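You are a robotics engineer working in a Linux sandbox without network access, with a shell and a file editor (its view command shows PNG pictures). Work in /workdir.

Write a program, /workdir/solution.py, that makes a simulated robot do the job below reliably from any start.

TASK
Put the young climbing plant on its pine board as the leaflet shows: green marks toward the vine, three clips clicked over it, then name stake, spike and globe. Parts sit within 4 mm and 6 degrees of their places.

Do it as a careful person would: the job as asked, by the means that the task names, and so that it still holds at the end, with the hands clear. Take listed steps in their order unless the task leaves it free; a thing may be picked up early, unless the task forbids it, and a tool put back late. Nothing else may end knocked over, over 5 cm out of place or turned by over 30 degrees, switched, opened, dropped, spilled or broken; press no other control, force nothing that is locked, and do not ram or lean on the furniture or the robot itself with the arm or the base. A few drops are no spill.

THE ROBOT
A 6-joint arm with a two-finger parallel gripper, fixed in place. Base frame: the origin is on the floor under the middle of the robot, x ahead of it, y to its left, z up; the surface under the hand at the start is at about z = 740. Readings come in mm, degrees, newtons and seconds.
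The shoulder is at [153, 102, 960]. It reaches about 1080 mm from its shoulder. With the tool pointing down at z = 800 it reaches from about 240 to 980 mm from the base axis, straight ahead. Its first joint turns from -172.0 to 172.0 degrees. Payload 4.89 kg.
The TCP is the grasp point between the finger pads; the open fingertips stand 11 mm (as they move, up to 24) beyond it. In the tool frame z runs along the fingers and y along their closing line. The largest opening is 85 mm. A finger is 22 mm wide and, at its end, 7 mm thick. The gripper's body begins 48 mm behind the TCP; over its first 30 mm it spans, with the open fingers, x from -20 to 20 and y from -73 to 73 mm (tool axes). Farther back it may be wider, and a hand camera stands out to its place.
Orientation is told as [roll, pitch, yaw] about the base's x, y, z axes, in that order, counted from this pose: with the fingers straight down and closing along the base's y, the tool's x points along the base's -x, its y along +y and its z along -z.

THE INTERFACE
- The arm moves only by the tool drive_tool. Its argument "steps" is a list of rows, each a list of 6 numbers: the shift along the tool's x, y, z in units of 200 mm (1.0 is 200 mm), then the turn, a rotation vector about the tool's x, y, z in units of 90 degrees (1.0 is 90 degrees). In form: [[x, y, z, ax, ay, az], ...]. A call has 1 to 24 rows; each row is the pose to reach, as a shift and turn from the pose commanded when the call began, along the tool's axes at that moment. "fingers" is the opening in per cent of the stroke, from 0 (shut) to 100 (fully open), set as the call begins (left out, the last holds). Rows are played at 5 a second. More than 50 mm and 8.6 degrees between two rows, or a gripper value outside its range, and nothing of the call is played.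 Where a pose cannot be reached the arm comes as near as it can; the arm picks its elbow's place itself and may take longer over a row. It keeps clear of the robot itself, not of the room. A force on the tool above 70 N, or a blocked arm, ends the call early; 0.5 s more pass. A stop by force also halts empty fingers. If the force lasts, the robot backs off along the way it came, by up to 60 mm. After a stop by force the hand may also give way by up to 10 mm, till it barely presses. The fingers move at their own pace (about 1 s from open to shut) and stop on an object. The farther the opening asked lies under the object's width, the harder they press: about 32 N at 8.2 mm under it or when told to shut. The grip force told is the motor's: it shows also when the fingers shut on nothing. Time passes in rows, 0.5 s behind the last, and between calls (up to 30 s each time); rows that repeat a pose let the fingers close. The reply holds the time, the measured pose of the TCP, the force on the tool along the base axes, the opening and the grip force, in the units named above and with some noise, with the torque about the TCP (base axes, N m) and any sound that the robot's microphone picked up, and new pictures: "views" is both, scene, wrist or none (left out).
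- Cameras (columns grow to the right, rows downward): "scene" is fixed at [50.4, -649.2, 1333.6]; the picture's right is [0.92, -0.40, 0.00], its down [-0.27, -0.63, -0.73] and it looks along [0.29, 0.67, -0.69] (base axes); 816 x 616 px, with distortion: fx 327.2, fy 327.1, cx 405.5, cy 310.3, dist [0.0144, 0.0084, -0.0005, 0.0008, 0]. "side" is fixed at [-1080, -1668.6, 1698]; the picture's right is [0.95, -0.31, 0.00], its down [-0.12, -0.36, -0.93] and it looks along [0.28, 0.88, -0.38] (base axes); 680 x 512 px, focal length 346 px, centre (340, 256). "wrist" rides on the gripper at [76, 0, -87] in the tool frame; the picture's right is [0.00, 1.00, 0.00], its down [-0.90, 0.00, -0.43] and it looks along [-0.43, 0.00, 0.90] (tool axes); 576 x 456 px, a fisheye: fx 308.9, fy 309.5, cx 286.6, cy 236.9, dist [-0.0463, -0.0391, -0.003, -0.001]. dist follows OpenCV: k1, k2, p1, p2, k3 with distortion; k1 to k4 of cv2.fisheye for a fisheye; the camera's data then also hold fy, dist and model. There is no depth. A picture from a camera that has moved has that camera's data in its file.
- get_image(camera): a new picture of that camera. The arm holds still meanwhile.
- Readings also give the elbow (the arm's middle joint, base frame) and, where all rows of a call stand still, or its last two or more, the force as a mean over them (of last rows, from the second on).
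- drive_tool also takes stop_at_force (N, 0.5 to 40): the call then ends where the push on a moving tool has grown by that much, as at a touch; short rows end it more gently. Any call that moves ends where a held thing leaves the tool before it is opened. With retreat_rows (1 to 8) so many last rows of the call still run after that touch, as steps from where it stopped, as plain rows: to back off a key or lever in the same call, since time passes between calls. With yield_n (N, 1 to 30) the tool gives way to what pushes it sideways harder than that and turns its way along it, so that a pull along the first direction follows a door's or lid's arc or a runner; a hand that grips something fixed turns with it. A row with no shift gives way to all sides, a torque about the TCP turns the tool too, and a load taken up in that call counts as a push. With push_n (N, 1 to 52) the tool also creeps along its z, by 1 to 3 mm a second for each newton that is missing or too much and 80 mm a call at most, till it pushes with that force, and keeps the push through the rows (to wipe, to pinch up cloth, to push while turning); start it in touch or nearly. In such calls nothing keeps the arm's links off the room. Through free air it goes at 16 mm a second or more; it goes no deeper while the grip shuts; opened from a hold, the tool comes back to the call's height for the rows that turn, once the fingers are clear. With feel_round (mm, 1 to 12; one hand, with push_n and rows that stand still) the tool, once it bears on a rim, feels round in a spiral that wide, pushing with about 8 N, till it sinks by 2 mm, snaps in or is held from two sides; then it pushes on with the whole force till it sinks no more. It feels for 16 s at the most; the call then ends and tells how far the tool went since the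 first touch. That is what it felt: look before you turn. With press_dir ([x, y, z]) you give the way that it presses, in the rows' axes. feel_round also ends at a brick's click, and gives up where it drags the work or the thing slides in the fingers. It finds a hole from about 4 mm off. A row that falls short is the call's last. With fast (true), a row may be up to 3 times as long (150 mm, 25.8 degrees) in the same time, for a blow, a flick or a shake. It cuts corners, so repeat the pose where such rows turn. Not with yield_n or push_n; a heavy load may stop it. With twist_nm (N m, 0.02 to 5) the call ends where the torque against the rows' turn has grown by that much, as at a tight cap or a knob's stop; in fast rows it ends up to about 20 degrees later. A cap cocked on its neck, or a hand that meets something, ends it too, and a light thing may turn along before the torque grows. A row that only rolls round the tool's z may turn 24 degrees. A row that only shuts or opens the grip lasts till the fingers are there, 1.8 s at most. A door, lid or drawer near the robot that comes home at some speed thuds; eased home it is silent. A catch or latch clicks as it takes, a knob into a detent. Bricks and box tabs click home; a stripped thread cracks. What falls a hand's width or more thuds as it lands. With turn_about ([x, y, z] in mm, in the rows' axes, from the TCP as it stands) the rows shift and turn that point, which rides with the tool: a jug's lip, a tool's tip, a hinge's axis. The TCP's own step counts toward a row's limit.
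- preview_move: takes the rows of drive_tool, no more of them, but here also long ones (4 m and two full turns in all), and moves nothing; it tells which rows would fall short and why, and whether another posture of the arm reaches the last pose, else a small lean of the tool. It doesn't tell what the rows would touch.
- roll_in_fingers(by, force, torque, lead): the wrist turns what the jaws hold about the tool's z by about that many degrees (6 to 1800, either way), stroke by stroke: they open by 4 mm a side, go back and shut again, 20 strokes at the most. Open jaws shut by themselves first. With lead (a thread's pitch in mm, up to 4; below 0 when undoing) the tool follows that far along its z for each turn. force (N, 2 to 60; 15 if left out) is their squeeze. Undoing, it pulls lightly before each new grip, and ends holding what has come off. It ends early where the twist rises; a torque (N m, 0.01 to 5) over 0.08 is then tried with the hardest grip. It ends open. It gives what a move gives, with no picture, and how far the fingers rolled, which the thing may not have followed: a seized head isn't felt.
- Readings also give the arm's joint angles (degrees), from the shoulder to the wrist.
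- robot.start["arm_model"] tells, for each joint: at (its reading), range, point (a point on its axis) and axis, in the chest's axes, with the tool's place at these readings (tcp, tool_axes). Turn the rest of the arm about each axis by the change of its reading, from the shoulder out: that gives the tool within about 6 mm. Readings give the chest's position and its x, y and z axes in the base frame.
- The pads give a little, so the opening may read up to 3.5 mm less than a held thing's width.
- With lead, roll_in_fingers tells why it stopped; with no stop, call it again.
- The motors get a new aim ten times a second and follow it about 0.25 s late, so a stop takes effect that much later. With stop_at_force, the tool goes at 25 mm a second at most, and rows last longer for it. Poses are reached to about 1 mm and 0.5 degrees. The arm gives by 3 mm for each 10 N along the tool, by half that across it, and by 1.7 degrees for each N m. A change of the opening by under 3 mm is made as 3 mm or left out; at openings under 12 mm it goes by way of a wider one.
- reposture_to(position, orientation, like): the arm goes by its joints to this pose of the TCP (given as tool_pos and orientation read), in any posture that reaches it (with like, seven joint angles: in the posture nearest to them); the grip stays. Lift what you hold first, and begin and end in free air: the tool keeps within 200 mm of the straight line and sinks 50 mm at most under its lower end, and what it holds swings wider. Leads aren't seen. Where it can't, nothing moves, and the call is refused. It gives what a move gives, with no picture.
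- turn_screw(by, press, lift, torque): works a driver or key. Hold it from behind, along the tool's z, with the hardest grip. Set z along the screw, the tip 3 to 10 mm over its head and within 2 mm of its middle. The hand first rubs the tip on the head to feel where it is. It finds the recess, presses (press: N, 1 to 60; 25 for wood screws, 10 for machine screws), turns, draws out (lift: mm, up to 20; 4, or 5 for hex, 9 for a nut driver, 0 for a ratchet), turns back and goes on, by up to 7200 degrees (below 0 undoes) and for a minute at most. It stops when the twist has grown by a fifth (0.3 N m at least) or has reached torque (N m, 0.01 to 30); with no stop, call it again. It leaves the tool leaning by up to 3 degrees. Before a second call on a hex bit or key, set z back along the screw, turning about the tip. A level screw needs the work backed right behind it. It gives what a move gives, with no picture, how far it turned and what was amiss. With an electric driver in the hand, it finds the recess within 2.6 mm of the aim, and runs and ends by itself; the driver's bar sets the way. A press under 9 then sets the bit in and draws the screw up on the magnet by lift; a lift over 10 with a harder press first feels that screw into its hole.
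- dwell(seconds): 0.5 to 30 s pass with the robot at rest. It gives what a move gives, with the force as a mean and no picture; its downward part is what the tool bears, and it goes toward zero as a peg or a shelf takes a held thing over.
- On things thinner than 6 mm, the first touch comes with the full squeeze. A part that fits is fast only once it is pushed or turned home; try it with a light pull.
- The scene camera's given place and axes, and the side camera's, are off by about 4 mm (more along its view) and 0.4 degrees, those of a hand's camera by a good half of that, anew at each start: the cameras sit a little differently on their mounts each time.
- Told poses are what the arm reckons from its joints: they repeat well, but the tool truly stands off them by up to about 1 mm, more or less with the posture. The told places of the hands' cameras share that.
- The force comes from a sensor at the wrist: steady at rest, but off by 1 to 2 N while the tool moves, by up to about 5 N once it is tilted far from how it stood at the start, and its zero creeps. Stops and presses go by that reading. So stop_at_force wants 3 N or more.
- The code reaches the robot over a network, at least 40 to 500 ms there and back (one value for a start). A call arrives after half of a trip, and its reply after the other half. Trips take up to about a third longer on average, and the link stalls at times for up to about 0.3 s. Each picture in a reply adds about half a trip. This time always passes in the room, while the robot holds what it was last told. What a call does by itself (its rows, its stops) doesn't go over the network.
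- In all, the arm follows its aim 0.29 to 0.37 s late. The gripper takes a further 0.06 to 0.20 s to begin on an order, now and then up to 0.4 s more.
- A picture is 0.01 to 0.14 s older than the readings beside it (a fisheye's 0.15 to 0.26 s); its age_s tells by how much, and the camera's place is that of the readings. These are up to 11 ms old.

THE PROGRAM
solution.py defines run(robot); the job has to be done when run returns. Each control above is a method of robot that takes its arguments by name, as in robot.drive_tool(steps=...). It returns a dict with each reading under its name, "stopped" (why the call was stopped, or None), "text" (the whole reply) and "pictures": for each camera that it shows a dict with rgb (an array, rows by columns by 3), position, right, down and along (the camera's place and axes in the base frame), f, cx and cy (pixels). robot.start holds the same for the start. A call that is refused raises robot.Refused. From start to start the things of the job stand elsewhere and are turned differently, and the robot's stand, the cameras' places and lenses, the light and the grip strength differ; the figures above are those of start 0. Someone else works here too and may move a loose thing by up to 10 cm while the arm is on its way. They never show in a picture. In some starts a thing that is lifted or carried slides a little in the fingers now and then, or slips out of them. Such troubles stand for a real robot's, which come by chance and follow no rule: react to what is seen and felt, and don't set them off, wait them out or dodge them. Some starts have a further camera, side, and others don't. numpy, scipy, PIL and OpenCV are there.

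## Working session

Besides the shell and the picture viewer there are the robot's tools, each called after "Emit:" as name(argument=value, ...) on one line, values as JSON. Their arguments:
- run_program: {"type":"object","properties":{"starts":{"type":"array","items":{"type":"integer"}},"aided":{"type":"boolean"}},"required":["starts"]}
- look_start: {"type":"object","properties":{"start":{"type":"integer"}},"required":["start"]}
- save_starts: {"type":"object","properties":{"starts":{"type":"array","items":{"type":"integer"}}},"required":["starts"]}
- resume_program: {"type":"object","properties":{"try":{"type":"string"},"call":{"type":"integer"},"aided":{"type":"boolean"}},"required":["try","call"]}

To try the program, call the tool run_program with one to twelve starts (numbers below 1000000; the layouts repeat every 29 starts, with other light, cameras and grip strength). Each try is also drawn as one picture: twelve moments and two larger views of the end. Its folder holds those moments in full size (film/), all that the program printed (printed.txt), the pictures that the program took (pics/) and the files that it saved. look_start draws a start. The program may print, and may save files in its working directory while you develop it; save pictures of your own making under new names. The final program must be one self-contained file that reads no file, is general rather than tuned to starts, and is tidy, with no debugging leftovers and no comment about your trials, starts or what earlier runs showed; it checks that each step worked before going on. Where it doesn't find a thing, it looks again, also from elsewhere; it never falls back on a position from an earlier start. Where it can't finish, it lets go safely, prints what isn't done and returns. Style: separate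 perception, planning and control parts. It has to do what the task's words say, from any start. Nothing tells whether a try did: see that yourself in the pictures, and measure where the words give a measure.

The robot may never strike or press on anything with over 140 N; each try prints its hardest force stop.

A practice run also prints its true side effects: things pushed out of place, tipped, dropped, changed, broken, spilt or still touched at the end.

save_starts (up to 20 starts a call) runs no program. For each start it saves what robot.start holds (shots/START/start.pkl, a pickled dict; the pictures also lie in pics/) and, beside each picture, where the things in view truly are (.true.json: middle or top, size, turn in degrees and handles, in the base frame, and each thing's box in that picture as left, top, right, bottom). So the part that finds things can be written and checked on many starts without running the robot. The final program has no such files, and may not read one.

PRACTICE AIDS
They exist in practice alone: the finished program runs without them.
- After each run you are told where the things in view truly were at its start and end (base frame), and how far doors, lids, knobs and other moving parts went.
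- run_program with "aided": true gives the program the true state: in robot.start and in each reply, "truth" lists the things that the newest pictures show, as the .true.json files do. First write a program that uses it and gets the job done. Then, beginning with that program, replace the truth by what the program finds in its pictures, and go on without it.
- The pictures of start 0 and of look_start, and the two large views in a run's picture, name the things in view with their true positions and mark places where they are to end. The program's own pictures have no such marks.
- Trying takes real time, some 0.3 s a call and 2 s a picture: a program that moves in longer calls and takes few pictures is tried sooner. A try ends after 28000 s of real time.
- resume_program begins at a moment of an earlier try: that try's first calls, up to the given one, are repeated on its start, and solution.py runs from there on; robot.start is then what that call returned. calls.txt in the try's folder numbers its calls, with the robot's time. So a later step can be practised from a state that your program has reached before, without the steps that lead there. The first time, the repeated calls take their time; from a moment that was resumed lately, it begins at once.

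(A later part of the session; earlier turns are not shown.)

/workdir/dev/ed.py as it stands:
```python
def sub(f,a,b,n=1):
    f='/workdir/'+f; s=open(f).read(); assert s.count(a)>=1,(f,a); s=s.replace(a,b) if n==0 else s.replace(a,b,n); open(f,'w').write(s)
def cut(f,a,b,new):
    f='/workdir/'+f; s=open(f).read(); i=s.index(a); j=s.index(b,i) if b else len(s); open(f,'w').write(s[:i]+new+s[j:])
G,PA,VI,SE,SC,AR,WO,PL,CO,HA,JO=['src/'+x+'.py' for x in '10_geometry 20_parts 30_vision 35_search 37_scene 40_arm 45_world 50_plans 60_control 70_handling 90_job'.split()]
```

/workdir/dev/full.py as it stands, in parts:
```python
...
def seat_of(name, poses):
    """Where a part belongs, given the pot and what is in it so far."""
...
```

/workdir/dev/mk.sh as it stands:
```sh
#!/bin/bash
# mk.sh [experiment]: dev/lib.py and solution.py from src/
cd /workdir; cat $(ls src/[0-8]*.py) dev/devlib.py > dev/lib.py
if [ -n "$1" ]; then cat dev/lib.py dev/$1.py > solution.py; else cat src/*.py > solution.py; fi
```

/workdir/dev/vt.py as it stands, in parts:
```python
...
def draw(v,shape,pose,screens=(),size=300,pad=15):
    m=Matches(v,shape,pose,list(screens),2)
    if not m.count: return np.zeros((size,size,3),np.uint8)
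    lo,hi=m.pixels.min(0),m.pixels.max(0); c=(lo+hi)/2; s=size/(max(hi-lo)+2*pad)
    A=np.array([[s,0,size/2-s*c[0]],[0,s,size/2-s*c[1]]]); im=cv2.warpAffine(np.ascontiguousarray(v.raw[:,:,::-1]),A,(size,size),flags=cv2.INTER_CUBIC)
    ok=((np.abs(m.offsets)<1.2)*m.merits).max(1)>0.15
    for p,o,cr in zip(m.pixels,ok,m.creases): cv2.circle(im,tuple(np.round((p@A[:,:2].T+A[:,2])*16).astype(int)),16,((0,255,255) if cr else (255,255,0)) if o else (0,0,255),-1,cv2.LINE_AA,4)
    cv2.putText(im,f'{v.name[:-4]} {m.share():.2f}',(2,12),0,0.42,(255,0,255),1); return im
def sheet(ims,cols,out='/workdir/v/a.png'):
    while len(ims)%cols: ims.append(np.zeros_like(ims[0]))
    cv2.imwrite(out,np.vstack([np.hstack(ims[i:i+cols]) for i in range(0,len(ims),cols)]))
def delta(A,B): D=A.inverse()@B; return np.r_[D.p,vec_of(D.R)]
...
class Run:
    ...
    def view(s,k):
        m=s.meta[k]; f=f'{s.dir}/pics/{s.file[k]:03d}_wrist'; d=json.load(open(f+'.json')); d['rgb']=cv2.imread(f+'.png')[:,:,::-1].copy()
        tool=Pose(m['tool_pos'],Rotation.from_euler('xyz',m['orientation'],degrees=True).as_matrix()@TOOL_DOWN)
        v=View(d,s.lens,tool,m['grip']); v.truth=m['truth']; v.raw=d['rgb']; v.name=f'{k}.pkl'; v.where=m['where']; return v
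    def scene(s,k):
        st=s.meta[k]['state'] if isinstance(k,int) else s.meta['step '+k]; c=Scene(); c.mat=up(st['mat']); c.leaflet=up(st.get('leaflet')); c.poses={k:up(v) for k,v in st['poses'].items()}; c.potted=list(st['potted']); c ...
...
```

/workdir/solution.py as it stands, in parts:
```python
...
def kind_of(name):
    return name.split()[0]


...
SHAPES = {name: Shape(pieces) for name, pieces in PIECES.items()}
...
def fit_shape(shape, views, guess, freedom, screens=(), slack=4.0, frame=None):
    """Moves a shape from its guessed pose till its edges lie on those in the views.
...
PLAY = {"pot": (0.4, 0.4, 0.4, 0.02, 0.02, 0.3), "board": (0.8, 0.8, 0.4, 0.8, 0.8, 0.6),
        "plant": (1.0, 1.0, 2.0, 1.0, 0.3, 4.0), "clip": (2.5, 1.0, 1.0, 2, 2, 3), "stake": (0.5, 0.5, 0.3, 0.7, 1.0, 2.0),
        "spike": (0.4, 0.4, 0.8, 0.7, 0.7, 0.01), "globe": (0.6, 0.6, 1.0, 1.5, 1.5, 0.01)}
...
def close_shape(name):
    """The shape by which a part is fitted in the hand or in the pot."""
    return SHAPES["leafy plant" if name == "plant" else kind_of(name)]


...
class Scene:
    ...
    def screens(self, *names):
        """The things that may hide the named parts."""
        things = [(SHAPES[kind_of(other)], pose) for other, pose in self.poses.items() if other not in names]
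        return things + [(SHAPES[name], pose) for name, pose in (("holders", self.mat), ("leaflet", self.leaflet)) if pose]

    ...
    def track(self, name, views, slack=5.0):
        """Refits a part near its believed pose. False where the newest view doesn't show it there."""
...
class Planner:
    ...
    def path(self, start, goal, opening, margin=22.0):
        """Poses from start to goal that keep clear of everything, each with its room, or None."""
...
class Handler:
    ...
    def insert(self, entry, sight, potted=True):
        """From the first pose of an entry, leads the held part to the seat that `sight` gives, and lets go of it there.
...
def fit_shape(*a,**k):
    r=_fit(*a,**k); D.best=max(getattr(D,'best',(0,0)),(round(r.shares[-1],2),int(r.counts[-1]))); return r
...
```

```bash
cd /workdir && cat src/37_scene.py
```

```text
# ======================================================================================
# Perception: what is believed of the parts
# ======================================================================================

# The share of a part's edges that a picture has to show.
CONVINCING = {"pot": 0.55, "board": 0.5, "plant": 0.45, "clip": 0.55, "stake": 0.55, "spike": 0.55, "globe": 0.55}
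FAINT = 0.38
# The share from which on a close look leaves no doubt.
CLEAR = {"pot": 0.0, "board": 0.8, "plant": 0.68, "clip": 0.8, "stake": 0.7, "spike": 0.75, "globe": 0.75}
# How far the filled pot, and each part in it, may stray along and about its own axes.
PLAY = {"pot": (0.4, 0.4, 0.4, 0.02, 0.02, 0.3), "board": (0.8, 0.8, 0.4, 0.8, 0.8, 0.6),
        "plant": (1.0, 1.0, 2.0, 1.0, 0.3, 4.0), "clip": (2.5, 1.0, 1.0, 2, 2, 3), "stake": (0.5, 0.5, 0.3, 0.7, 1.0, 2.0),
        "spike": (0.4, 0.4, 0.8, 0.7, 0.7, 0.01), "globe": (0.6, 0.6, 1.0, 1.5, 1.5, 0.01)}


def convincing(name, sighting):
    """Whether the newest view of a sighting bears it out."""
    return sighting.counts[-1] >= 12 and sighting.shares[-1] >= CONVINCING[kind_of(name)]


def close_shape(name):
    """The shape by which a part is fitted in the hand or in the pot."""
    return SHAPES["leafy plant" if name == "plant" else kind_of(name)]


def unspun(pose):
    """The pose of a round part without the turn about its own axis, which can't be seen."""
    yaw = bearing(pose.R[:, 2])
    return Pose(pose.p, rot_z(yaw) @ rot_y(pose.tilt) @ rot_z(-yaw if pose.tilt < 30 else 0))


def tab_drop(view, clip, least, most):
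    """How far the end face of a clip's tab is seen below its place."""
    drops, merit = np.arange(least, most, 0.1), 1.0
    for edge in (7, -7):
        points = np.stack(np.broadcast_arrays(-21.0, np.linspace(-3.5, 3.5, 8)[:, None], edge - drops), axis=-1)
        above, below = (view.read(view.rgb, view.project(clip(points + side * Z))).mean(axis=0) + 14 for side in (0.3, -0.3))
        merit = merit * np.linalg.norm(np.log(above / below), axis=1)
    return drops[np.argmax(merit)]


class Scene:
    """The believed poses of the mat and the parts, and of the part in the hand."""

    def __init__(self):
        self.mat, self.leaflet = None, None
        self.poses, self.shares = {}, {}
        self.potted = []
        self.held, self.hold = None, None
        self.by_tab, self.level_hold = False, None

    @property
    def loose(self):
        return {name: pose for name, pose in self.poses.items() if name not in self.potted}

    @property
    def sagging(self):
        """Whether the held clip has drooped too far to be led into a notch."""
        return self.by_tab and self.level_hold.gap_to(self.hold)[1] > 7

    def screens(self, *names):
        """The things that may hide the named parts."""
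        things = [(SHAPES[kind_of(other)], pose) for other, pose in self.poses.items() if other not in names]
        return things + [(SHAPES[name], pose) for name, pose in (("holders", self.mat), ("leaflet", self.leaflet)) if pose]

    def in_sight(self, name, eye, target):
        return not any(shape.hides(pose.local(eye), pose.local([target]))[0] for shape, pose in self.screens(name))

    def centre(self, name):
        return self.poses[name](SHAPES[kind_of(name)].centre)

    def landmark(self, name):
        """The point of a part that is best looked at."""
        return self.poses[name]({"pot": (0, 0, SOIL), "plant": (15, 0, 70)}.get(name, SHAPES[kind_of(name)].centre))

    def place(self, name, pose):
        """Notes a part's pose; it takes along what has been put into it."""
        for other in [other for other in self.potted if parent_of(other) == name]:
            self.place(other, pose @ self.poses[name].inverse() @ self.poses[other])
        if name in CLIPS and pose.tilt > 90:
            pose = pose @ Pose(R=rot_x(180))
        self.poses[name] = unspun(pose) if name in ROUND else pose

    def accept(self, name, sighting):
        """Believes a sighting; False where there is none."""
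        if sighting:
            self.place(name, sighting.pose)
            self.shares[name] = sighting.share
        return sighting is not None

    def is_usual(self, name, pose):
        """Whether a pose is one of those in which a part usually rests."""
        local = self.mat.inverse() @ pose
        if name == "stake" and local.gap_to(STAKE_IN_HOLDER)[0] < 8:
            return True
        return any(abs(local.p[2] - ground(local.p) - rest.p[2]) < 2.5 and abs(local.tilt - rest.tilt) < 4
                   for rest, _, _ in RESTS[kind_of(name)])

    def is_plain(self, name):
        """Whether a part is in the pot, or was last seen clearly and resting as usual."""
        return name in self.potted or self.shares[name] >= CLEAR[kind_of(name)] and self.is_usual(name, self.poses[name])

    def swap(self, one, other):
        for known in (self.poses, self.shares):
            known[one], known[other] = known[other], known[one]

    def lifted(self, name, hold, by_tab):
        self.held, self.hold = name, hold
        self.by_tab, self.level_hold = by_tab, None
        self.forget(name)

    def released(self, pose, potted=False):
        """Notes where the held part was let go; None where that is unknown."""
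        if pose is not None:
            self.place(self.held, pose)
        self.potted += [self.held] * potted
        self.held, self.hold = None, None

    def forget(self, name):
        del self.poses[name]
        self.potted = [other for other in self.potted if other != name]

    def fit_mat(self, views, slack):
        freedom = (15, 15, 0.01, 0.01, 0.01, 2)
        self.mat = fit_shape(SHAPES["mat"], views, self.mat, freedom, self.screens(), slack).pose

    def fit_holders(self, view, near):
        """Corrects the mat's place by the holders that a close view shows near a point."""
        others = [screen for screen in self.screens() if screen[0] is not SHAPES["holders"]]
        sighting = fit_shape(SHAPES["holders"], [view], self.mat, (4, 4, 0.01, 0.01, 0.01, 0.2), others, 5.0, Pose(near))
        if sighting.count >= 12 and sighting.share > 0.5:
            self.mat = sighting.pose

    def fit(self, name, views, guess, freedom, slack=4.0, frame=None):
        return fit_shape(SHAPES[kind_of(name)], views, guess, freedom, self.screens(name), slack, frame)

    def fit_resting(self, name, views, guess, slack=5.0):
        """Fits a part that rests on the bench, level if that explains the views, else at any slant."""
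        kind = kind_of(name)
        pivot = Pose(guess.p if guess.tilt < 30 else guess(SHAPES[kind].centre))
        beside = (np.abs(self.mat.local(pivot.p)[:2]) - MAT_HALF).max()
        lying = self._lying_like(kind, guess)
        if lying:
            best = self.fit(name, views, lying, (8, 8, 0.1, 0.2, 0.2, 8), slack, Pose(lying(SHAPES[kind].centre)))
        elif guess.tilt > 30 or kind == "stake":
            best = self.fit(name, views, guess, (6, 6, 1.0, 3, 3, 8), slack, pivot)
        else:
            height = MAT_TOP - MAT_THICK * (beside > 0) + RESTS[kind][0][0].p[2]
            level = Pose.upright(*guess.p[:2], height, guess.yaw)
            if name == "pot" and self.potted:
                return self.fit_filled_pot(views, level, slack)
            best = self.fit(name, views, level, (8, 8, 0.4, 0.1, 0.1, 8), slack, Pose(level.p))
        odd = kind == "clip" and beside > -25 or not self.is_usual(name, guess)
        if name != "pot" and (odd or best.share < (0.65 if len(views) == 1 else CLEAR[kind])):
            for start in (guess, best.pose):
                other = self.fit(name, views, start, (8, 8, 4, 10, 10, 8), slack, pivot)
                best = other if other.share > best.share + (0.02 if odd else 0.1) else best
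        return best

    def _lying_like(self, kind, pose):
        """The way in which a small part lies plainly on the mat or the bench, where that is close to a pose."""
        middle = self.mat.local(pose(SHAPES[kind].centre))
        height = ground(middle)
        for rest, _, _ in RESTS[kind] if kind in ("stake",) + ROUND and height in (0, -MAT_THICK) else ():
            lying = Pose((0, 0, height), rot_z(bearing(pose.R[:, 2]) - self.mat.yaw)) @ rest
            error = middle - lying(SHAPES[kind].centre)
            if rest.tilt > 30 and abs(error[2]) < 7 and np.abs(np.abs(pose.R[2]) - np.abs(rest.R[2])).max() < 0.2:
                return self.mat @ lying.shifted(error * (1, 1, 0))
        return None

    def fit_filled_pot(self, views, guess, slack):
        """Fits the pot together with what stands in it."""
        within = {name: self.poses["pot"].inverse() @ self.poses[name] for name in ["pot"] + self.potted}
        pieces = [(material, pose(corners)) for name, pose in within.items() for material, corners in PIECES[kind_of(name)]]
        return fit_shape(Shape(pieces), views, guess, (8, 8, 0.1, 0.02, 0.02, 8), self.screens(*within), slack)

    def track(self, name, views, slack=5.0):
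        """Refits a part near its believed pose. False where the newest view doesn't show it there."""
        guess = self.poses[name]
        if name in self.potted:
            guess = guess if name == "plant" else seat_of(name, self.poses)
            sighting = fit_shape(close_shape(name), views, guess, PLAY[kind_of(name)], self.screens(name), slack)
        elif name == "pot" and self.potted:
            steady = Pose.upright(*guess.p[:2], MAT_TOP, guess.yaw)
            sighting = self.fit(name, views, steady, PLAY["pot"], min(slack, 3.0))
            if sighting.share < 0.75:
                moved = self.fit(name, views, self.fit_resting(name, views, guess, 7.0).pose, PLAY["pot"], 2.0)
                sighting = moved if moved.count > 60 and moved.share > sighting.share + 0.1 else sighting
        else:
            sighting = self.fit_resting(name, views, guess, slack)
        if not convincing(name, sighting):
            sighting = None if name in self.potted else self._second_opinion(name, views[-1], sighting)
        return self.accept(name, sighting)

    def _second_opinion(self, name, view, sighting):
        """Upholds a doubtful sighting where the newest view alone agrees with it or, as in glare, shows nothing better."""
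        if sighting.counts[-1] < 12:
            return None
        rival = self.fit(name, [view], sighting.pose, (10, 10, 0.5, 0.5, 0.5, 10), 10.0, Pose(sighting.pose.p))
        if convincing(name, rival) and np.all(np.less(rival.pose.gap_to(sighting.pose), (3, 4))):
            return rival
        return sighting if sighting.shares[-1] > max(FAINT, rival.share - 0.15) else None

    def find(self, name, views, near=None, bar=0.0):
        """Searches the whole bench, or round a point, for a part that rests as usual; its share has to beat `bar`."""
        return self.accept(name, self._sight_resting(name, views, near, max(bar, CONVINCING[kind_of(name)] + 0.1)))

    def trace_of(self, name, views):
        """The likeliest place of a part that the views show too faintly to be sure of it, if any."""
        sighting = self._sight_resting(name, views, None, FAINT)
        return sighting and sighting.pose(SHAPES[kind_of(name)].centre)

    def _sight_resting(self, name, views, near, bar):
        kind = kind_of(name)
        chart = Chart(views, self.mat, *self._area(name, near), 2.5, self.screens(name))
        count = 8 if kind in ("clip", "stake") else 3
        guesses = [(score, guess) for score, guess in chart.guesses(kind, count) if score > 0.25]
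        if kind == "stake":
            guesses.insert(0, (0.6, self.mat @ STAKE_IN_HOLDER))
        if name == "pot" and self.potted:
            guesses += [(score, Pose(guess.p, self.poses["pot"].R @ rot_z(turn)))
                        for score, guess in guesses for turn in (0, 10, -10, 22, -22)]
        return self._choose(name, guesses, functools.partial(self.fit_resting, name, views, slack=7.0), bar)

    def find_fallen(self, name, views, near=None, bar=0.0):
        """Searches for a part that may lie in any way and on anything; its share has to beat `bar`."""
        kind = kind_of(name)
        middle, half = self._area(name, near)
        top = 420 if near is not None or kind in ("board", "plant") else 160
        low, high = np.append(middle - half, -MAT_THICK), np.append(middle + half, top)
        volume = Volume(views, self.mat, low, high, self.screens(name))

        def fit(guess):
            return self.fit(name, views, guess, np.full(6, 8.0), 7.0, Pose(guess(SHAPES[kind].centre)))

        return self.accept(name, self._choose(name, volume.guesses(kind, 8), fit, max(bar, 0.6), enough=2.0))

    def refind(self, name, views, places, share=0.0):
        """Searches round some places (None: anywhere) for the pose, upright or fallen, that beats `share` by most."""
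        ways = (self.find, self.find_fallen) if name != "pot" and len(views) > 1 else (self.find,)
        for near, find in itertools.product(places, ways):
            if share < CLEAR[kind_of(name)] + 0.05 and find(name, views, near, share + 0.04):
                share = self.shares[name]
        return share > 0

    def _area(self, name, near):
        """The middle and the half sides of the area to be searched, in the mat's frame."""
        if near is None:
            return np.array([20, 0]), np.array([260, 560])
        return self.mat.local(near)[:2], np.full(2, 140 + SHAPES[kind_of(name)].reach)

    def _choose(self, name, guesses, fit, bar, enough=1.5):
        """The best of the fitted guesses that shows enough of its edges, above the bench and at a free place, if any."""
        best, found = 0.0, None
        for score, guess in guesses:
            if best < min(enough, score + 1) and not self._taken(name, guess):
                sighting = fit(guess)
                points = self.mat.local(sighting.pose(BLOBS[kind_of(name)].points))
                over_bench = np.all(np.abs(points[:, :2]) < np.add(MAT_HALF, 30), axis=1)
                sunk = points[over_bench, 2].min(initial=0) < -MAT_THICK - 6
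                if (sighting.count >= 15 and sighting.share >= bar and score + sighting.share > best
                        and not sunk and not self._taken(name, sighting.pose)):
                    best, found = score + sighting.share, sighting
        return found

    def _taken(self, name, pose):
        """Whether the leaflet or another part is already known to be there."""
        centre = pose(SHAPES[kind_of(name)].centre)
        if self.leaflet and self.leaflet.local(centre)[0] > -5 and abs(self.leaflet.local(centre)[1]) < 235:
            return True
        return any(np.linalg.norm(self.centre(other) - centre) < 18 for other in self.poses if other != name)

    def follow(self, view, but=None):
        """Looks for the small loose parts that are no longer where this view should show them."""
        for name in [name for name in self.loose if name != but and name in CLIPS + ROUND]:
            matches = Matches(view, SHAPES[kind_of(name)], self.poses[name], self.screens(name), 3)
            near = np.linalg.norm(self.centre(name) - view.pose.p) < 400
            if near and matches.count >= 30 and matches.share() < 0.3 and not self.track(name, [view]):
                self.find(name, [view], self.centre(name), bar=0.8)

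    def weigh(self, view):
        """Refits the part in the hand, which may have slid."""
        self.hold = self._drooped_hold(view) if self.by_tab else self._fitted_hold(view)
        view.screens.append((SHAPES[kind_of(self.held)], view.tool @ self.hold))

    def _drooped_hold(self, view):
        """A clip that is held by its tab comes up level; after that it can only droop, round a line behind the tab."""
        if self.level_hold is None:
            self.level_hold = self.hold @ Pose(-tab_drop(view, view.tool @ self.hold, -1.0, 1.0) * Z)
        drop = max(tab_drop(view, view.tool @ self.level_hold, -1.0, 5.0) - 0.1, 0.0)
        return self.level_hold @ Pose(-1.85 * drop * Z, rot_y(3.0 * drop))

    def _fitted_hold(self, view):
        shape, guess = close_shape(self.held), view.tool @ self.hold
        frame = view.tool @ Pose((0, 0, 14))

        def merit(sighting):
            slide = sighting.pose(guess.local(frame.p)) - frame.p
            return sighting.share - 0.03 * flat(slide) - 0.012 * abs(slide[2]) - 0.005 * sighting.pose.gap_to(guess)[1]

        best = fit_shape(shape, [view], guess, np.ones(6), slack=0.0)
        near = fit_shape(shape, [view], guess, (1.0, 0.3, 1.0, 0.7, 1.0, 0.7), slack=2.5, frame=frame)
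        best = near if near.share > best.share + (-0.02 if self.held == "globe" else 0.04) else best
        if best.share < 0.75:
            starts = [frame.nudged((0, 0, 0, 0, tilt, 0)) @ frame.inverse() @ guess for tilt in (0, -8, 8)]
            slid = max((fit_shape(shape, [view], start, (reach, 0.6, reach, 2, 12, 2), slack=9.0, frame=frame)
                        for start in starts for reach in (2.5, 8)), key=merit)
            best = slid if merit(slid) > merit(best) + 0.08 else best
        return view.tool.inverse() @ best.pose if convincing(self.held, best) else self.hold
```

```bash
cd /workdir && cat src/90_job.py
```

```text
# ======================================================================================
# The job
# ======================================================================================

class Job(Handler):
    """The steps of the leaflet, each checked before the next."""

    def __init__(self, robot):
        super().__init__(robot)
        self.done, self.trouble = [], None

    def find_bench(self):
        """Rises above everything and finds the mat and the parts."""
        arm, scene, views = self.arm, self.scene, []
        arm.line(Pose((*arm.aim.p[:2], max(1200, arm.aim.p[2])), arm.aim.R), 30, fingers=100)
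        first = float(np.clip(bearing(arm.aim.p), -35, 55))
        for yaw in [first] + sorted((-40, 10, 60), key=lambda yaw: abs(yaw - first))[1:]:
            if self.travel(Pose(500 * heading(yaw) + 1260 * Z, tool_axes(yaw))):
                views.append(self.look())
                mat, score = find_mat(views)
                if score > 0.7:
                    break
        if not views or score < 0.35:
            raise Trouble("could not find the mat")
        self.lens.cast = colour_cast(views, mat)
        scene.mat = mat
        views = self.survey()
        self.lens.centre_on_pads(views)
        scene.fit_mat(views, 12.0)
        self.lens.cast = colour_cast(views, scene.mat)
        scene.leaflet = find_leaflet(views, scene.mat)
        missing = [name for name in PARTS if not scene.find(name, views)]
        for name in sorted(missing, key=lambda name: name not in UNSEEN_FLOORS):
            if name in UNSEEN_FLOORS:
                self.search(name)
            else:
                self.follow_up(name, views)
        self.locate("pot")

    def turn_pot(self):
        """Turns the pot by its rim till the arm can reach every step of the job."""
        arm, scene = self.arm, self.scene
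        for leeway in (8, 4, 4, 3, 2, 1, 0):
            pot = scene.poses["pot"]
            goal = best_pot_pose(self.world, pot, scene.potted)
            shift, turn = pot.gap_to(goal)
            if shift < 8 and turn < 1.5 or stays_in_reach(self.world, pot, leeway):
                return
            stroke = rim_stroke(self.world, pot, goal, scene.potted)
            if stroke is None or not self.travel(stroke[0].backed(55), RIM_SPREAD):
                raise Trouble("found no way to turn the pot")
            if scene.track("pot", [self.look("pot")]) and pot.gap_to(scene.poses["pot"])[0] < 4:
                arm.line(stroke[0], 6, stop_at_force=5)
                if 2 < arm.grip(0) < 9:
                    held = arm.pose.inverse() @ pot
                    arm.play(stroke[1:] + stroke[-1:])
                    scene.place("pot", arm.pose @ held)
                arm.grip(RIM_SPREAD)
                arm.line(arm.aim.backed(55), 15)
            self.locate("pot")
        raise Trouble("the pot would not turn")

    def clear_round_pot(self):
        """Moves those parts into the open that would be hard to take once board and plant stand in the pot."""
        poses = self.scene.poses
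        for name in CLIPS + ROUND:
            for _ in range(3):
                if name not in poses or flat(poses[name].p - poses["pot"].p) > 260:
                    break
                later = once_planted(self.world, poses["pot"])
                room = best_room(pick_options(later, name, poses[name], GRASPS[kind_of(name)]))
                if room >= ROOMY or not self.make_room(name, room):
                    break

    def sight_seat(self, name, view):
        """The seat of a part, from a fresh fit of what it goes into; the pot can only be fitted from above its soil."""
        scene, parent = self.scene, parent_of(name)
        seen = not overlooks(view.tool, scene.poses["pot"]) or scene.track("pot", [view], 3.0)
        if parent != "pot":
            seen = scene.track(parent, [view], 4.0)
        if not seen:
            raise Moved(f"the {parent} is not where it was")
        return seat_of(name, scene.poses)

    def seat(self, name):
        """Takes a part, puts it in its place and looks whether it sits there.

        A crooked one is set a second time; one that won't go in is put down, to be taken afresh.
        """
        scene, entry = self.scene, ENTRIES[name]
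        for again in (False, True):
            if name in scene.potted and self.sits(name):
                return
            if scene.held != name:
                self.take(name)
            if not overlooks(self.tool_for(seat_of(name, scene.poses) @ entry.outside[0]), scene.poses["pot"]):
                self.locate("pot")
            if not self.travel(self.tool_for(seat_of(name, scene.poses) @ entry.outside[0])):
                raise Trouble(f"found no way to bring the {name} to the pot")
            if not self.insert(entry, functools.partial(self.sight_seat, name)):
                self.back_out()
                self.set_aside()
                raise Trouble(f"the {name} does not go in")
        if not self.sits(name):
            print(f"The {name} may sit crooked.")

    def sits(self, name):
        """Whether a part that has been let go in the pot is within its tolerance, by one view or, in doubt, by more."""
        scene, views = self.scene, []
        for wish in [None] + SIDE_VIEWS:
            if wish is None:
                view = self.look(name)
            else:
                distance, yaw, lean = wish
                view = self.look_at(scene.landmark(name), distance, scene.poses["pot"].yaw + yaw, lean, name)
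            if view is None:
                continue
            scene.track("pot", [view], 3.0)
            if parent_of(name) != "pot":
                scene.track(parent_of(name), [view], 4.0)
            if scene.track(name, views + [view]):
                views.append(view)
                shift, turn = misfit(name, scene.poses)
                if name in CLIPS + ROUND or shift < 3.8 and turn < (3.5 if len(views) == 1 else 5.0):
                    return True
        if not views:
            self.last_known[name] = scene.landmark(name)
            scene.forget(name)
            raise Trouble(f"the {name} is not in its place")
        return False

    def easiest_clip(self, name):
        """Gives the name of the next clip to the loose one that is easiest to take."""
        def ease(other):
            to_take, to_shift = (max((room for *_, room in self.options(other, grasps)), default=0)
                                 for grasps in (GRASPS["clip"], SHIFTING_GRASPS["clip"][:6]))
            return 2 * min(to_take, 10) + min(to_shift, 10)

        loose = [other for other in CLIPS if other in self.scene.poses and other not in self.scene.potted]
        if name in loose:
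            self.scene.swap(name, max(loose, key=ease))

    def click(self, name):
        """Squeezes a seated clip and the board together till the clip snaps home."""
        scene, pinch = self.scene, PINCHES[name]
        for checked in (False, True, True):
            if not any(self.travel(standoff, pinch.spread) for standoff in pinch_standoffs(self.world, name, scene.poses)):
                raise Trouble(f"found no way to squeeze {name}")
            view = self.look()
            self.sight_seat(name, view)
            if (scene.track(name, [view], 3.0) or checked) and self.squeeze(pinch_pose(name, scene.poses), pinch):
                return scene.place(name, seat_of(name, scene.poses))
            self.sits(name)
        raise Trouble(f"{name} did not click")

    def squeeze(self, tool, pinch):
        """Goes in from the standoff, squeezes harder step by step and comes out again. Whether a snap was heard."""
        arm = self.arm
        standoff, heard = arm.aim, len(arm.sounds)
        arm.settle(tool.backed(30))
        arm.line(tool, 5, stop_at_force=5)
        for depth in (3.5, 7, 10.5, 14) if arm.pose.gap_to(tool)[0] < 3 else ():
            if not arm.has_heard("snap", heard):
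                arm.grip(pinch.width - depth)
        arm.grip(pinch.spread)
        arm.line(standoff, 12)
        return arm.has_heard("snap", heard)

    def fit_clip(self, name):
        if name not in self.scene.potted:
            if self.scene.held != name:
                self.easiest_clip(name)
            self.seat(name)
        self.click(name)

    def attempt(self, label, step, *names):
        """Runs a step; after trouble, gets clear and runs it again."""
        for _ in range(5):
            try:
                self.recover()
                step(*names)
                self.done.append(label)
                return
            except Trouble as trouble:
                print(f"{label}: {trouble}")
                self.trouble = trouble
        raise self.trouble

    def recover(self):
        """Gets clear after trouble, if there was any, and brings the scene up to date."""
        scene, trouble, self.trouble = self.scene, self.trouble, None
        if trouble is None:
            return
        if isinstance(trouble, Dropped):
            return self.get_clear_of_dropped()
        self.back_out()
        if "pot" in scene.poses and (isinstance(trouble, Moved) or not scene.held):
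            self.locate("pot")
            to_do = [name for name in PARTS[1:] if name not in self.done]
            if "pot" in self.done and assembly_room(self.known_world, scene.poses["pot"], to_do) < 0:
                if scene.held:
                    self.set_aside()
                self.turn_pot()

    def get_clear_of_dropped(self):
        """Draws the hand away from a part that has left the fingers, and notes where to look for that."""
        arm, scene, name = self.arm, self.scene, self.scene.held
        last = arm.pose @ scene.hold
        seat = seat_of(name, scene.poses) if parent_of(name) in scene.poses else None
        seated = seat is not None and flat(last.p - seat.p) < 6
        scene.released(seat if seated else None, seated)
        middle = last(SHAPES[kind_of(name)].centre)
        over_pot = flat(middle - scene.poses["pot"].p) < POT_RADIUS
        self.last_known[name] = np.append(middle[:2], MAT_TOP + 30 + SOIL * over_pot)
        if name in ("board", "plant") and not seated:
            self.withdraw()
            if name == "plant":
                self.shed_plant()
        else:
            arm.grip(GRASPS[kind_of(name)][0].width + ENTRIES[name].slack)
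            self.back_out()

    def work(self):
        self.attempt("look", self.find_bench)
        self.attempt("pot", self.turn_pot)
        self.attempt("clearing", self.clear_round_pot)
        for name in PARTS[1:]:
            self.attempt(name, self.fit_clip if name in CLIPS else self.seat, name)

    def let_go(self):
        """Lowers the held part where it is till it bears, and opens the fingers."""
        arm = self.arm
        arm.line(Pose((*arm.aim.p[:2], MAT_TOP), arm.aim.R), 5, stop_at_force=4)
        arm.release(arm.opening + 14)
        self.scene.released(arm.pose @ self.scene.hold)
        self.back_out()

    def stand_clear(self):
        """Puts down whatever is still held, and takes the hand up and away."""
        first = self.get_clear_of_dropped if isinstance(self.trouble, Dropped) else self.back_out
        self.trouble = None
        for step, holding in ((first, False), (self.set_aside, True), (self.let_go, True), (self.rise, False)):
            try:
                if self.scene.held or not holding:
                    step()
            except Dropped:
                self.scene.released(None)
            except Trouble as trouble:
                print(f"Standing clear: {trouble}")


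def run(robot):
    job = Job(robot)
    try:
        job.work()
    except Trouble:
        print("Not done:", ", ".join(name for name in PARTS[1:] if name not in job.done))
    job.stand_clear()
```

```bash
cd /workdir && cat src/70_handling.py
```

```text
# ======================================================================================
# Control: looking, picking and placing
# ======================================================================================

# Views for a close look: distance, heading and lean. The heading counts from a part's own where it has a front.
CLOSE_VIEWS = {"pot": [(220, 30, 0), (200, -50, 20)], "board": [(260, 0, 0)], "plant": [(250, 35, 25)],
               "clip": [(190, 0, -10)], "stake": [(190, -40, 20), (190, 40, 20)],
               "spike": [(210, 40, 10)], "globe": [(220, 40, 10)]}
# Views for a second look at a part in the pot; the heading counts from the pot's.
SIDE_VIEWS = [(215, 45, 35), (215, -45, 35)]
# Headings, from its bearing, and leans of the views round a spot where a part may lie in any way.
ROUND_VIEWS = [(65, 20), (0, -15), (-65, 20)]
SOIL_VIEWS = [(50, 35), (0, 20), (-50, 35)]


class Handler:
    """Moves the hand about, keeps the scene up to date from its camera, and picks and places parts."""

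    def __init__(self, robot):
        self.arm = Arm(robot)
        self.planner = Planner(Kinematics(robot.start))
        self.scene = Scene()
        self.origin, self.last_known, self.tried = None, {}, []
        self.lens = Lens(self.arm.pose.inverse() @ camera_pose(robot.start["pictures"]["wrist"]))

    @property
    def world(self):
        """The planner, up to date with the scene."""
        self.planner.learn(self.scene)
        return self.planner

    @property
    def known_world(self):
        """A planner that takes no heed of parts that are unaccounted for."""
        world = self.world.supposing(self.world.load)
        world.floor = MAT_TOP
        return world

    def travel(self, goal, opening=None):
        """Goes to a pose round the obstacles. False where there is no way."""
        narrowing = opening is not None and opening < self.arm.opening - 1
        if narrowing:
            self.arm.grip(opening)
        if self.world.floor > max(MAT_TOP, self.arm.aim.p[2] - 30):
            self.rise()
        rows = self.world.path(self.arm.aim, goal, max(self.arm.opening, opening or 0))
        if rows is None:
            return False
        options = {} if opening is None or narrowing else {"fingers": opening / 0.85}
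        if not self.arm.play(rows + [goal], **options):
            raise Trouble("the arm was held up")
        return True

    def rise(self):
        """Takes the hand up above everything, as straight as the known obstacles allow."""
        world, aim = self.known_world, self.arm.aim
        for reach, swing in ((np.clip(flat(aim.p), 400, 620), 0), (480, 0), (480, -25), (480, 25)):
            yaw = bearing(aim.p) + swing
            goal = Pose(reach * heading(yaw) + 1260 * Z, tool_axes(yaw))
            rows = world.room(goal, self.arm.opening) > 20 and world.path(aim, goal, self.arm.opening)
            if rows and self.arm.play(rows + [goal]):
                return
        raise Trouble("found no way up")

    def back_out(self):
        """Goes back the way it came till the hand has room."""
        world = self.known_world
        self.arm.retrace(lambda pose: world.room(pose, self.arm.opening, plenty=13) > 12)

    def withdraw(self):
        """Draws the hand slowly out from under whatever may lean on it."""
        goal = withdrawal(self.known_world, self.arm.aim, self.arm.opening)
        if goal is None:
            self.back_out()
        else:
            self.arm.line(goal, 12, stop_at_force=7)

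    def shed_plant(self):
        """Rises over an open part of the mat, and lays the plant down there for as long as it comes up on the hand."""
        arm, world = self.arm, self.known_world
        for high, low, aside in shedding_ways(world):
            up = arm.aim.shifted(170 * Z)
            if world.room_along([arm.aim, up, up], arm.opening) > 0:
                arm.line(up, 12)
            arm.play(world.path(arm.aim, high, arm.opening) or [], 15)
            first = arm.picture("scene"), arm.pose.p
            arm.line(arm.aim.shifted(120 * Z), 15)
            if not leaves_move_along(first, (arm.picture("scene"), arm.pose.p)):
                return
            arm.line(low, 12, stop_at_force=7)
            arm.line(Pose((*aside.p[:2], arm.aim.p[2]), aside.R), 12, stop_at_force=7, fingers=100 * (arm.opening < 40))

    def look(self, target=None):
        """A picture from here, in which the held part is refitted and the other parts are checked."""
        view = View(self.arm.picture(), self.lens, self.arm.pose, self.arm.opening)
        if self.scene.held:
            self.scene.weigh(view)
        if self.scene.mat is not None:
            self.scene.follow(view, target)
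        return view

    def look_at(self, point, distance, yaw, lean, target=None):
        """A picture of a point from the best free viewpoint near the wished one; None where there is none."""
        opening = None if self.scene.held else 85
        poses = viewpoints(self.world, point, distance, yaw, lean, opening or self.arm.opening)
        poses = (pose for pose in poses if target in (None, "pot") or self.scene.in_sight(target, pose(CAMERA_PLACE), point))
        for pose in itertools.islice(poses, 4):
            if self.travel(pose, opening):
                return self.look(target)
        return None

    def survey(self, swing=0.0):
        """Pictures of the whole mat from above."""
        mat = self.scene.mat
        sides = sorted((-300, -100, 100, 300), reverse=bool(mat.local(self.arm.aim.p)[1] > 0))
        views = [self.look_at(mat((130, side, 0)), 530, mat.yaw + swing, 0) for side in sides]
        return [view for view in views if view]

    def look_round(self, name, point):
        """Pictures of a point from three sides, past what may hide it."""
        distance, pot = 190 + 0.8 * SHAPES[kind_of(name)].reach, self.scene.poses.get("pot")
        on_pot = name != "pot" and pot is not None and flat(point - pot.p) < POT_RADIUS and point[2] > pot.p[2] + SOIL - 20
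        front, angles = (pot.yaw, SOIL_VIEWS) if on_pot else (bearing(point), ROUND_VIEWS)
        wishes = [(distance, front + yaw, lean) for yaw, lean in angles]
        views = [self.look_at(point, *wish, name) or self.look_at(point, *wish) for wish in wishes]
        return [view for view in views if view]

    def search(self, name):
        """Finds a part anywhere on the bench, first where it was lost, and from other directions while it stays hidden."""
        lost = self.last_known.pop(name, None)
        for swing in (0, -40, 40):
            views = self.survey(swing)
            if lost is not None and not swing:
                views += self.look_round(name, lost)
            places = [None] if lost is None else [lost, None]
            if views and (self.scene.refind(name, views, places) or self.follow_up(name, views)):
                return
        raise Trouble(f"could not find the {name}")

    def follow_up(self, name, views):
        """Looks closely where far views show a faint trace of a part. Whether it is there."""
        trace = self.scene.trace_of(name, views)
        close = [] if trace is None else self.look_round(name, trace)
        return bool(close) and self.scene.refind(name, close, [trace])

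    def look_closely(self, name):
        """The usual close pictures of a part, and whether they all show it at its believed pose."""
        scene, views = self.scene, []
        in_pot = name in scene.potted or name == "pot" and scene.potted
        for distance, yaw, lean in SIDE_VIEWS if in_pot else CLOSE_VIEWS[kind_of(name)]:
            pose, point = scene.poses["pot" if in_pot else name], scene.landmark(name)
            front = pose.yaw if in_pot or name in ("plant", "stake") and pose.tilt < 30 else bearing(point)
            view = self.look_at(point, distance, front + yaw, lean, name)
            if view is not None:
                views.append(view)
                if not scene.track(name, views):
                    return [view], False
        return views, bool(views)

    def locate(self, name, thorough=False):
        """Close pictures that agree on where a part is; follows it where it has been moved or has fallen."""
        scene = self.scene
        for _ in range(5):
            if name not in scene.poses:
                self.search(name)
            point = scene.landmark(name)
            views, seen = self.look_closely(name)
            if seen and scene.is_plain(name) and not thorough:
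                return views
            if name in scene.potted:
                scene.potted.remove(name)
            if not seen and views and scene.find(name, views, point) and flat(scene.landmark(name) - point) > 12:
                continue
            views += self.look_round(name, point)
            share = scene.shares[name] if views and scene.track(name, views) else 0.0
            if not (views and scene.refind(name, views, [point], share)):
                self.search(name)
            elif flat(scene.landmark(name) - point) < 50:
                return views
        raise Trouble(f"could not get a clear look at the {name}")

    def options(self, name, grasps):
        """Ways to take a part; one in the pot only as it was put in."""
        part = self.scene.poses[name]
        if name not in self.scene.potted:
            return pick_options(self.world, name, part, grasps)
        front = seat_of(name, self.scene.poses).R[:, 0]
        options = pick_options(self.world, name, part, grasps, PARTS)
        return [option for option in options if (part @ option[0]).R[:, 0] @ front > 0.97]

    def pick(self, name, views, options):
        """Grasps and lifts a part. False, with the hand clear and empty, where it wasn't there as expected."""
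        scene, arm = self.scene, self.arm
        for stance, grasp, _ in sorted(options, key=lambda option: self.tried.count(option[1]) // 2)[:4]:
            planned = scene.poses[name]
            self.tried.append(grasp)
            if self.travel(planned @ stance @ grasp.standoff, grasp.spread):
                break
        else:
            raise Trouble(f"found no way to the {name}")
        if not scene.track(name, views + [self.look(name)], 3.0) or planned.gap_to(scene.poses[name])[0] > 6:
            return False
        part, standoff = scene.poses[name] @ stance, arm.aim
        tool = part @ grasp.pose
        if self.world.supposing(**{name: None}).room(tool, grasp.spread, ["floor", *scene.potted, "pot"]) < 0:
            return False
        arm.settle(tool.toward(part @ grasp.standoff, 0.35))
        arm.line(tool.backed(-grasp.dip), 5, stop_at_force=5)
        if arm.pose.gap_to(tool)[0] > 3 or not -grasp.give < arm.grip(grasp.shut) - grasp.width < 2.5:
            arm.grip(grasp.spread)
            arm.line(standoff, 12)
            return False
        self.tried.clear()
        arm.watch_grip(grasp.shut, grasp.width - grasp.give)
        scene.lifted(name, grasp.pose.inverse(), grasp in GRASPS["clip"])
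        self.origin = part
        if not arm.line(lift_of(self.world, arm.aim, upward_of(name, part), arm.opening), 10):
            raise Trouble(f"the {name} did not come up")
        self.look()
        return True

    def take(self, name):
        """Picks a part up in a grasp that can seat it, first shifting it or its neighbour where need be."""
        misses = 0
        for _ in range(7):
            views = self.locate(name, thorough=misses > 1)
            seat = seat_of(name, self.scene.poses)
            grasps = [grasp for grasp in GRASPS[kind_of(name)] if entry_room(self.world, name, seat, grasp) > 0]
            options = self.options(name, grasps)
            if best_room(options) < ROOMY and self.make_room(name, best_room(options), views):
                continue
            if not options:
                raise Trouble(f"the {name} cannot be grasped where it is")
            if self.pick(name, views, options):
                return
            misses += 1
        raise Trouble(f"could not pick up the {name}")

    def make_room(self, name, room, views=None):
        """Tries to move a hemmed-in or fallen part, or its neighbour, to a better place. False if that would not help."""
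        scene = self.scene
        other = name not in scene.potted and part_to_shift(self.world, name, scene.loose, room)
        if other:
            views = views if views and other == name else self.locate(other)
            options = shifting_options(self.world, other, scene.poses[other])
            if options and self.pick(other, views, options):
                self.set_aside()
        return bool(other)

    def set_aside(self):
        """Stands the held part up, or lays it on a free spot, or else back where it was."""
        scene, name = self.scene, self.scene.held
        seats = (seat for ready in ((True, False) if name == "plant" else (True,))
                 for seat in itertools.islice(standing_seats(self.world, name, scene.hold, self.arm.opening, ready), 6))
        seat = next((seat for seat in seats if self.travel(self.tool_for(seat @ STOWING.outside[0]))), None)
        if seat and self.insert(STOWING, functools.partial(self.sight_stand, scene.mat.inverse() @ seat), potted=False):
            return
        may_lie = kind_of(name) in STANCES
        spots = free_spots(self.world, scene.poses["pot"], name, scene.hold, self.arm.opening) if may_lie else ()
        if not any(self.put_down(spot) for spot in itertools.chain(itertools.islice(spots, 6), [self.origin])):
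            raise Trouble(f"found no place to put down the {name}")

    def sight_stand(self, stand, view):
        """A seat in a holder on the mat, from a fresh fit of that holder."""
        self.scene.fit_holders(view, self.scene.mat(stand.p))
        return self.scene.mat @ stand

    def put_down(self, spot):
        """Lowers the held part till it bears, and lets go. False where the way isn't free."""
        scene, arm = self.scene, self.arm
        upward = upward_of(scene.held, spot)
        if not self.travel(self.tool_for(spot.shifted(50 * upward))):
            return False
        self.look()
        if self.world.supposing().room(self.tool_for(spot), arm.opening + 14, ["floor"]) < 1:
            return False
        arm.settle(self.tool_for(spot.shifted(35 * upward)))
        arm.line(self.tool_for(spot), 5, stop_at_force=4)
        arm.release(arm.opening + 14)
        scene.released(arm.pose @ scene.hold)
        arm.line(arm.aim.backed(55), 12)
        return True

    def tool_for(self, part):
        """The tool pose that brings the held part to a pose."""
        return part @ self.scene.hold.inverse()

    def insert(self, entry, sight, potted=True):
        """From the first pose of an entry, leads the held part to the seat that `sight` gives, and lets go of it there.

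        False where it does not go in.
        """
        scene, arm = self.scene, self.arm
        seat = sight(self.look())
        if not self.can_lead(seat, entry):
            return False
        for pose in entry.outside[1:]:
            arm.settle(self.tool_for(seat @ pose))
        for nudge in entry.nudges:
            seat = sight(self.look())
            if not self.can_lead(seat, entry):
                return False
            passed = [self.tool_for(seat @ entry.outside[-1].shifted(nudge))]
            arm.settle(passed[0])
            for pose in entry.inside:
                if not arm.line(self.tool_for(seat @ pose.shifted(nudge)), 4, stop_at_force=4.5):
                    break
                passed.append(arm.aim)
            if self.is_home(seat, entry, sight):
                part = arm.pose @ scene.hold
                arm.release(arm.opening + entry.slack)
                scene.released(part, potted)
                arm.line(entry.way_out(arm.aim, seat), 12)
                return True
            for pose in passed[::-1]:
                arm.line(pose, 6)
        return False

    def can_lead(self, seat, entry):
        """Whether the part still sits in the fingers so that it can be led to a seat, with the arm's links free."""
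        if self.scene.sagging:
            return False
        world = self.world.supposing()
        tools = [self.tool_for(seat @ pose) for pose in (entry.outside[-1], entry.inside[-1])]
        postures = [world.kin.joints(tool, 4) for tool in tools]
        return all(q is not None and world.room(tool, self.arm.opening, list(world.things), q, 1) > 0
                   for tool, q in zip(tools, postures))

    def is_home(self, seat, entry, sight):
        """Whether the held part has gone deep enough; a clip is looked at for that."""
        if self.scene.held not in CLIPS:
            return entry.home[0] < seat.local((self.arm.pose @ self.scene.hold).p)[2] < entry.home[1]
        x, y, z = sight(self.look()).local((self.arm.pose @ self.scene.hold).p)
        return x > -6 and abs(y) < 2 and abs(z) < 3
```

```bash
cd /workdir/dev && cat > /tmp/e.py <<'EOF'
from ed import *
sub(SC, '''            sighting = fit_shape(close_shape(name), views, guess, PLAY[kind_of(name)], self.screens(name), slack)
''', '''            sighting = max((fit_shape(close_shape(name), views, guess, PLAY[kind_of(name)], self.screens(name), size)
                            for size in (slack, 2.0)), key=lambda sighting: sighting.share)
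''')
EOF
PYTHONPATH=. python3 /tmp/e.py && cd .. && bash dev/mk.sh && awk 'length>126' solution.py; python3 -c "import solution" && cat > /tmp/t2.py <<'EOF'
import sys; sys.path.insert(0,'/workdir/dev')
from vt import *
import time
for run,ks in (('105_start212',(263,269,275)),('092_start171',(147,)),('093_start188',(162,))):
    R=Run(run)
    for k in ks:
        v=R.view(k); c=R.scene(k); c.shares={}; c.by_tab=False
        if c.held: v.screens.append((SHAPES[kind_of(c.held)], v.tool@c.hold))
        c.track('pot',[v],3.0)
        for n in list(c.potted):
            t=time.time(); ok=c.track(n,[v],4.0); print(run,k,n,ok,round(c.shares.get(n,0),2),round(time.time()-t,2))
EOF
python3 /tmp/t2.py
```

```text
105_start212 263 board True 0.79 0.21
105_start212 263 plant True 0.63 0.27
105_start212 263 clip 1 True 0.91 0.13
105_start212 263 clip 2 True 0.87 0.11
105_start212 269 board True 0.73 0.17
105_start212 269 plant True 0.6 0.17
105_start212 269 clip 1 True 0.87 0.11
105_start212 269 clip 2 True 0.81 0.1
105_start212 275 board True 0.81 0.15
105_start212 275 plant True 0.68 0.25
105_start212 275 clip 1 True 0.9 0.16
105_start212 275 clip 2 True 0.83 0.16
092_start171 147 board True 0.73 0.17
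092_start171 147 plant True 0.65 0.21
092_start171 147 clip 1 True 0.92 0.12
093_start188 162 board False 0 0.16
093_start188 162 plant True 0.73 0.2
093_start188 162 clip 1 True 0.97 0.13
```

```bash
cd /workdir && cat > /tmp/t.py <<'EOF'
import sys; sys.path.insert(0,'/workdir/dev')
from vt import *
R=Run('093_start188'); ims=[]
for k in (162,):
    v=R.view(k); c=R.scene(k); c.shares={}; c.by_tab=False
    c.track('pot',[v],3.0); g=seat_of('board',c.poses)
    for slack in (4.0,2.0,1.0):
        s=fit_shape(SHAPES['board'],[v],g,PLAY['board'],c.screens('board'),slack); print(k,slack,s.share,s.count,delta(g,s.pose))
        if slack>1: ims.append(draw(v,SHAPES['board'],s.pose,c.screens('board'),size=600))
sheet(ims,2)
EOF
python3 /tmp/t.py; cat runs/093_start188/printed.txt | tail -20 | cut -c1-200
```

```text
162 4.0 0.484888674772304 69 [-1.07 -1.02  0.04 -0.72 -4.13  0.05]
162 2.0 0.4874622210644294 69 [-1.09 -1.07  0.02 -0.74 -4.14  0.05]
162 1.0 0.8149667032740333 55 [ 0.31 -0.89  0.03 -0.16  0.62  0.05]
[369 752s]  move grip<pick<pick F [ 1.8 -1.   1.9] w 47.5 g 8.1 p [563.0, -588.9, 825.7] 
[371 754s] weigh globe 0.82/248 e[ 0.1 -0.1 -1.4] y0.0 t2/1 d [ 0.1  0.7 -0.4  0.6  1.7  0. ] pick<pick
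[372 760s]  move travel<seat F [-1.5 -0.2 -2.7] w 47.5 g 8.7 p [600.6, -358.4, 993.6] 
[373 760s] weigh globe 0.86/249 e[ 0.1  0.5 -1. ] y0.0 t1/2 d [ 0.4  0.9 -0.6  0.8  1.2 -0.1] insert<seat
[373 760s] track pot ok 0.79/105 e[0.2 0.8 0.1] y1.0 t0/0 sight_seat<insert
[373 760s] track spike ok 0.97/56 e[-0.7 -0.7 -0.8] y0.0 t1/0 sight_seat<insert
[380 768s] weigh globe 0.89/249 e[ 0.5  0.4 -0.6] y0.0 t12/14 d [ 0.2  0.9 -0.5  0.8  1.5  0. ] insert<seat
[380 768s] track pot ok 0.83/78 e[0.5 0.9 0.6] y1.0 t0/0 sight_seat<insert
[380 768s] track spike ok 0.91/71 e[-0.4 -0.5 -0.8] y0.0 t1/0 sight_seat<insert
[384 774s]  move line<insert<seat F [-2.3 -0.2 -3.3] w 47.5 g 8.7 p [623.9, -333.3, 947.4] 
[385 776s]  move line<insert<seat F [-1.9  0.1 -2.6] w 47.5 g 8.7 p [631.5, -324.2, 945.0] 
[386 778s]  move line<insert<seat F [-1.9  0.2 -0.6] w 47.5 g 8.2 p [631.7, -323.8, 920.8] stopped in row 9: the force on the tool changed by as much as was aske
[387 780s]  move grip<release<insert F [-1.9  0.  -1.4] w 56.2 g 0.0 p [631.7, -323.7, 920.8] 
[389 782s] track pot ok 0.91/57 e[0.2 1.  0.1] y1.0 t0/0 sits<seat
[389 782s] track spike ok 0.95/41 e[-0.1 -0.5 -1.3] y0.0 t1/0 sits<seat
[389 782s] track globe ok 0.91/113 e[ 0.9  2.  -1.3] y0.0 t4/0 sits<seat
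[389 782s] SITS globe True [0.4 3.5]
[390 788s]  move rise<stand_clear F [ 0.9  0.7 -0.3] w 56.2 g 0.0 p [528.2, -324.4, 1259.6] 
[390 788s] END cpu 134
                                                                                                                                                                                                        
```

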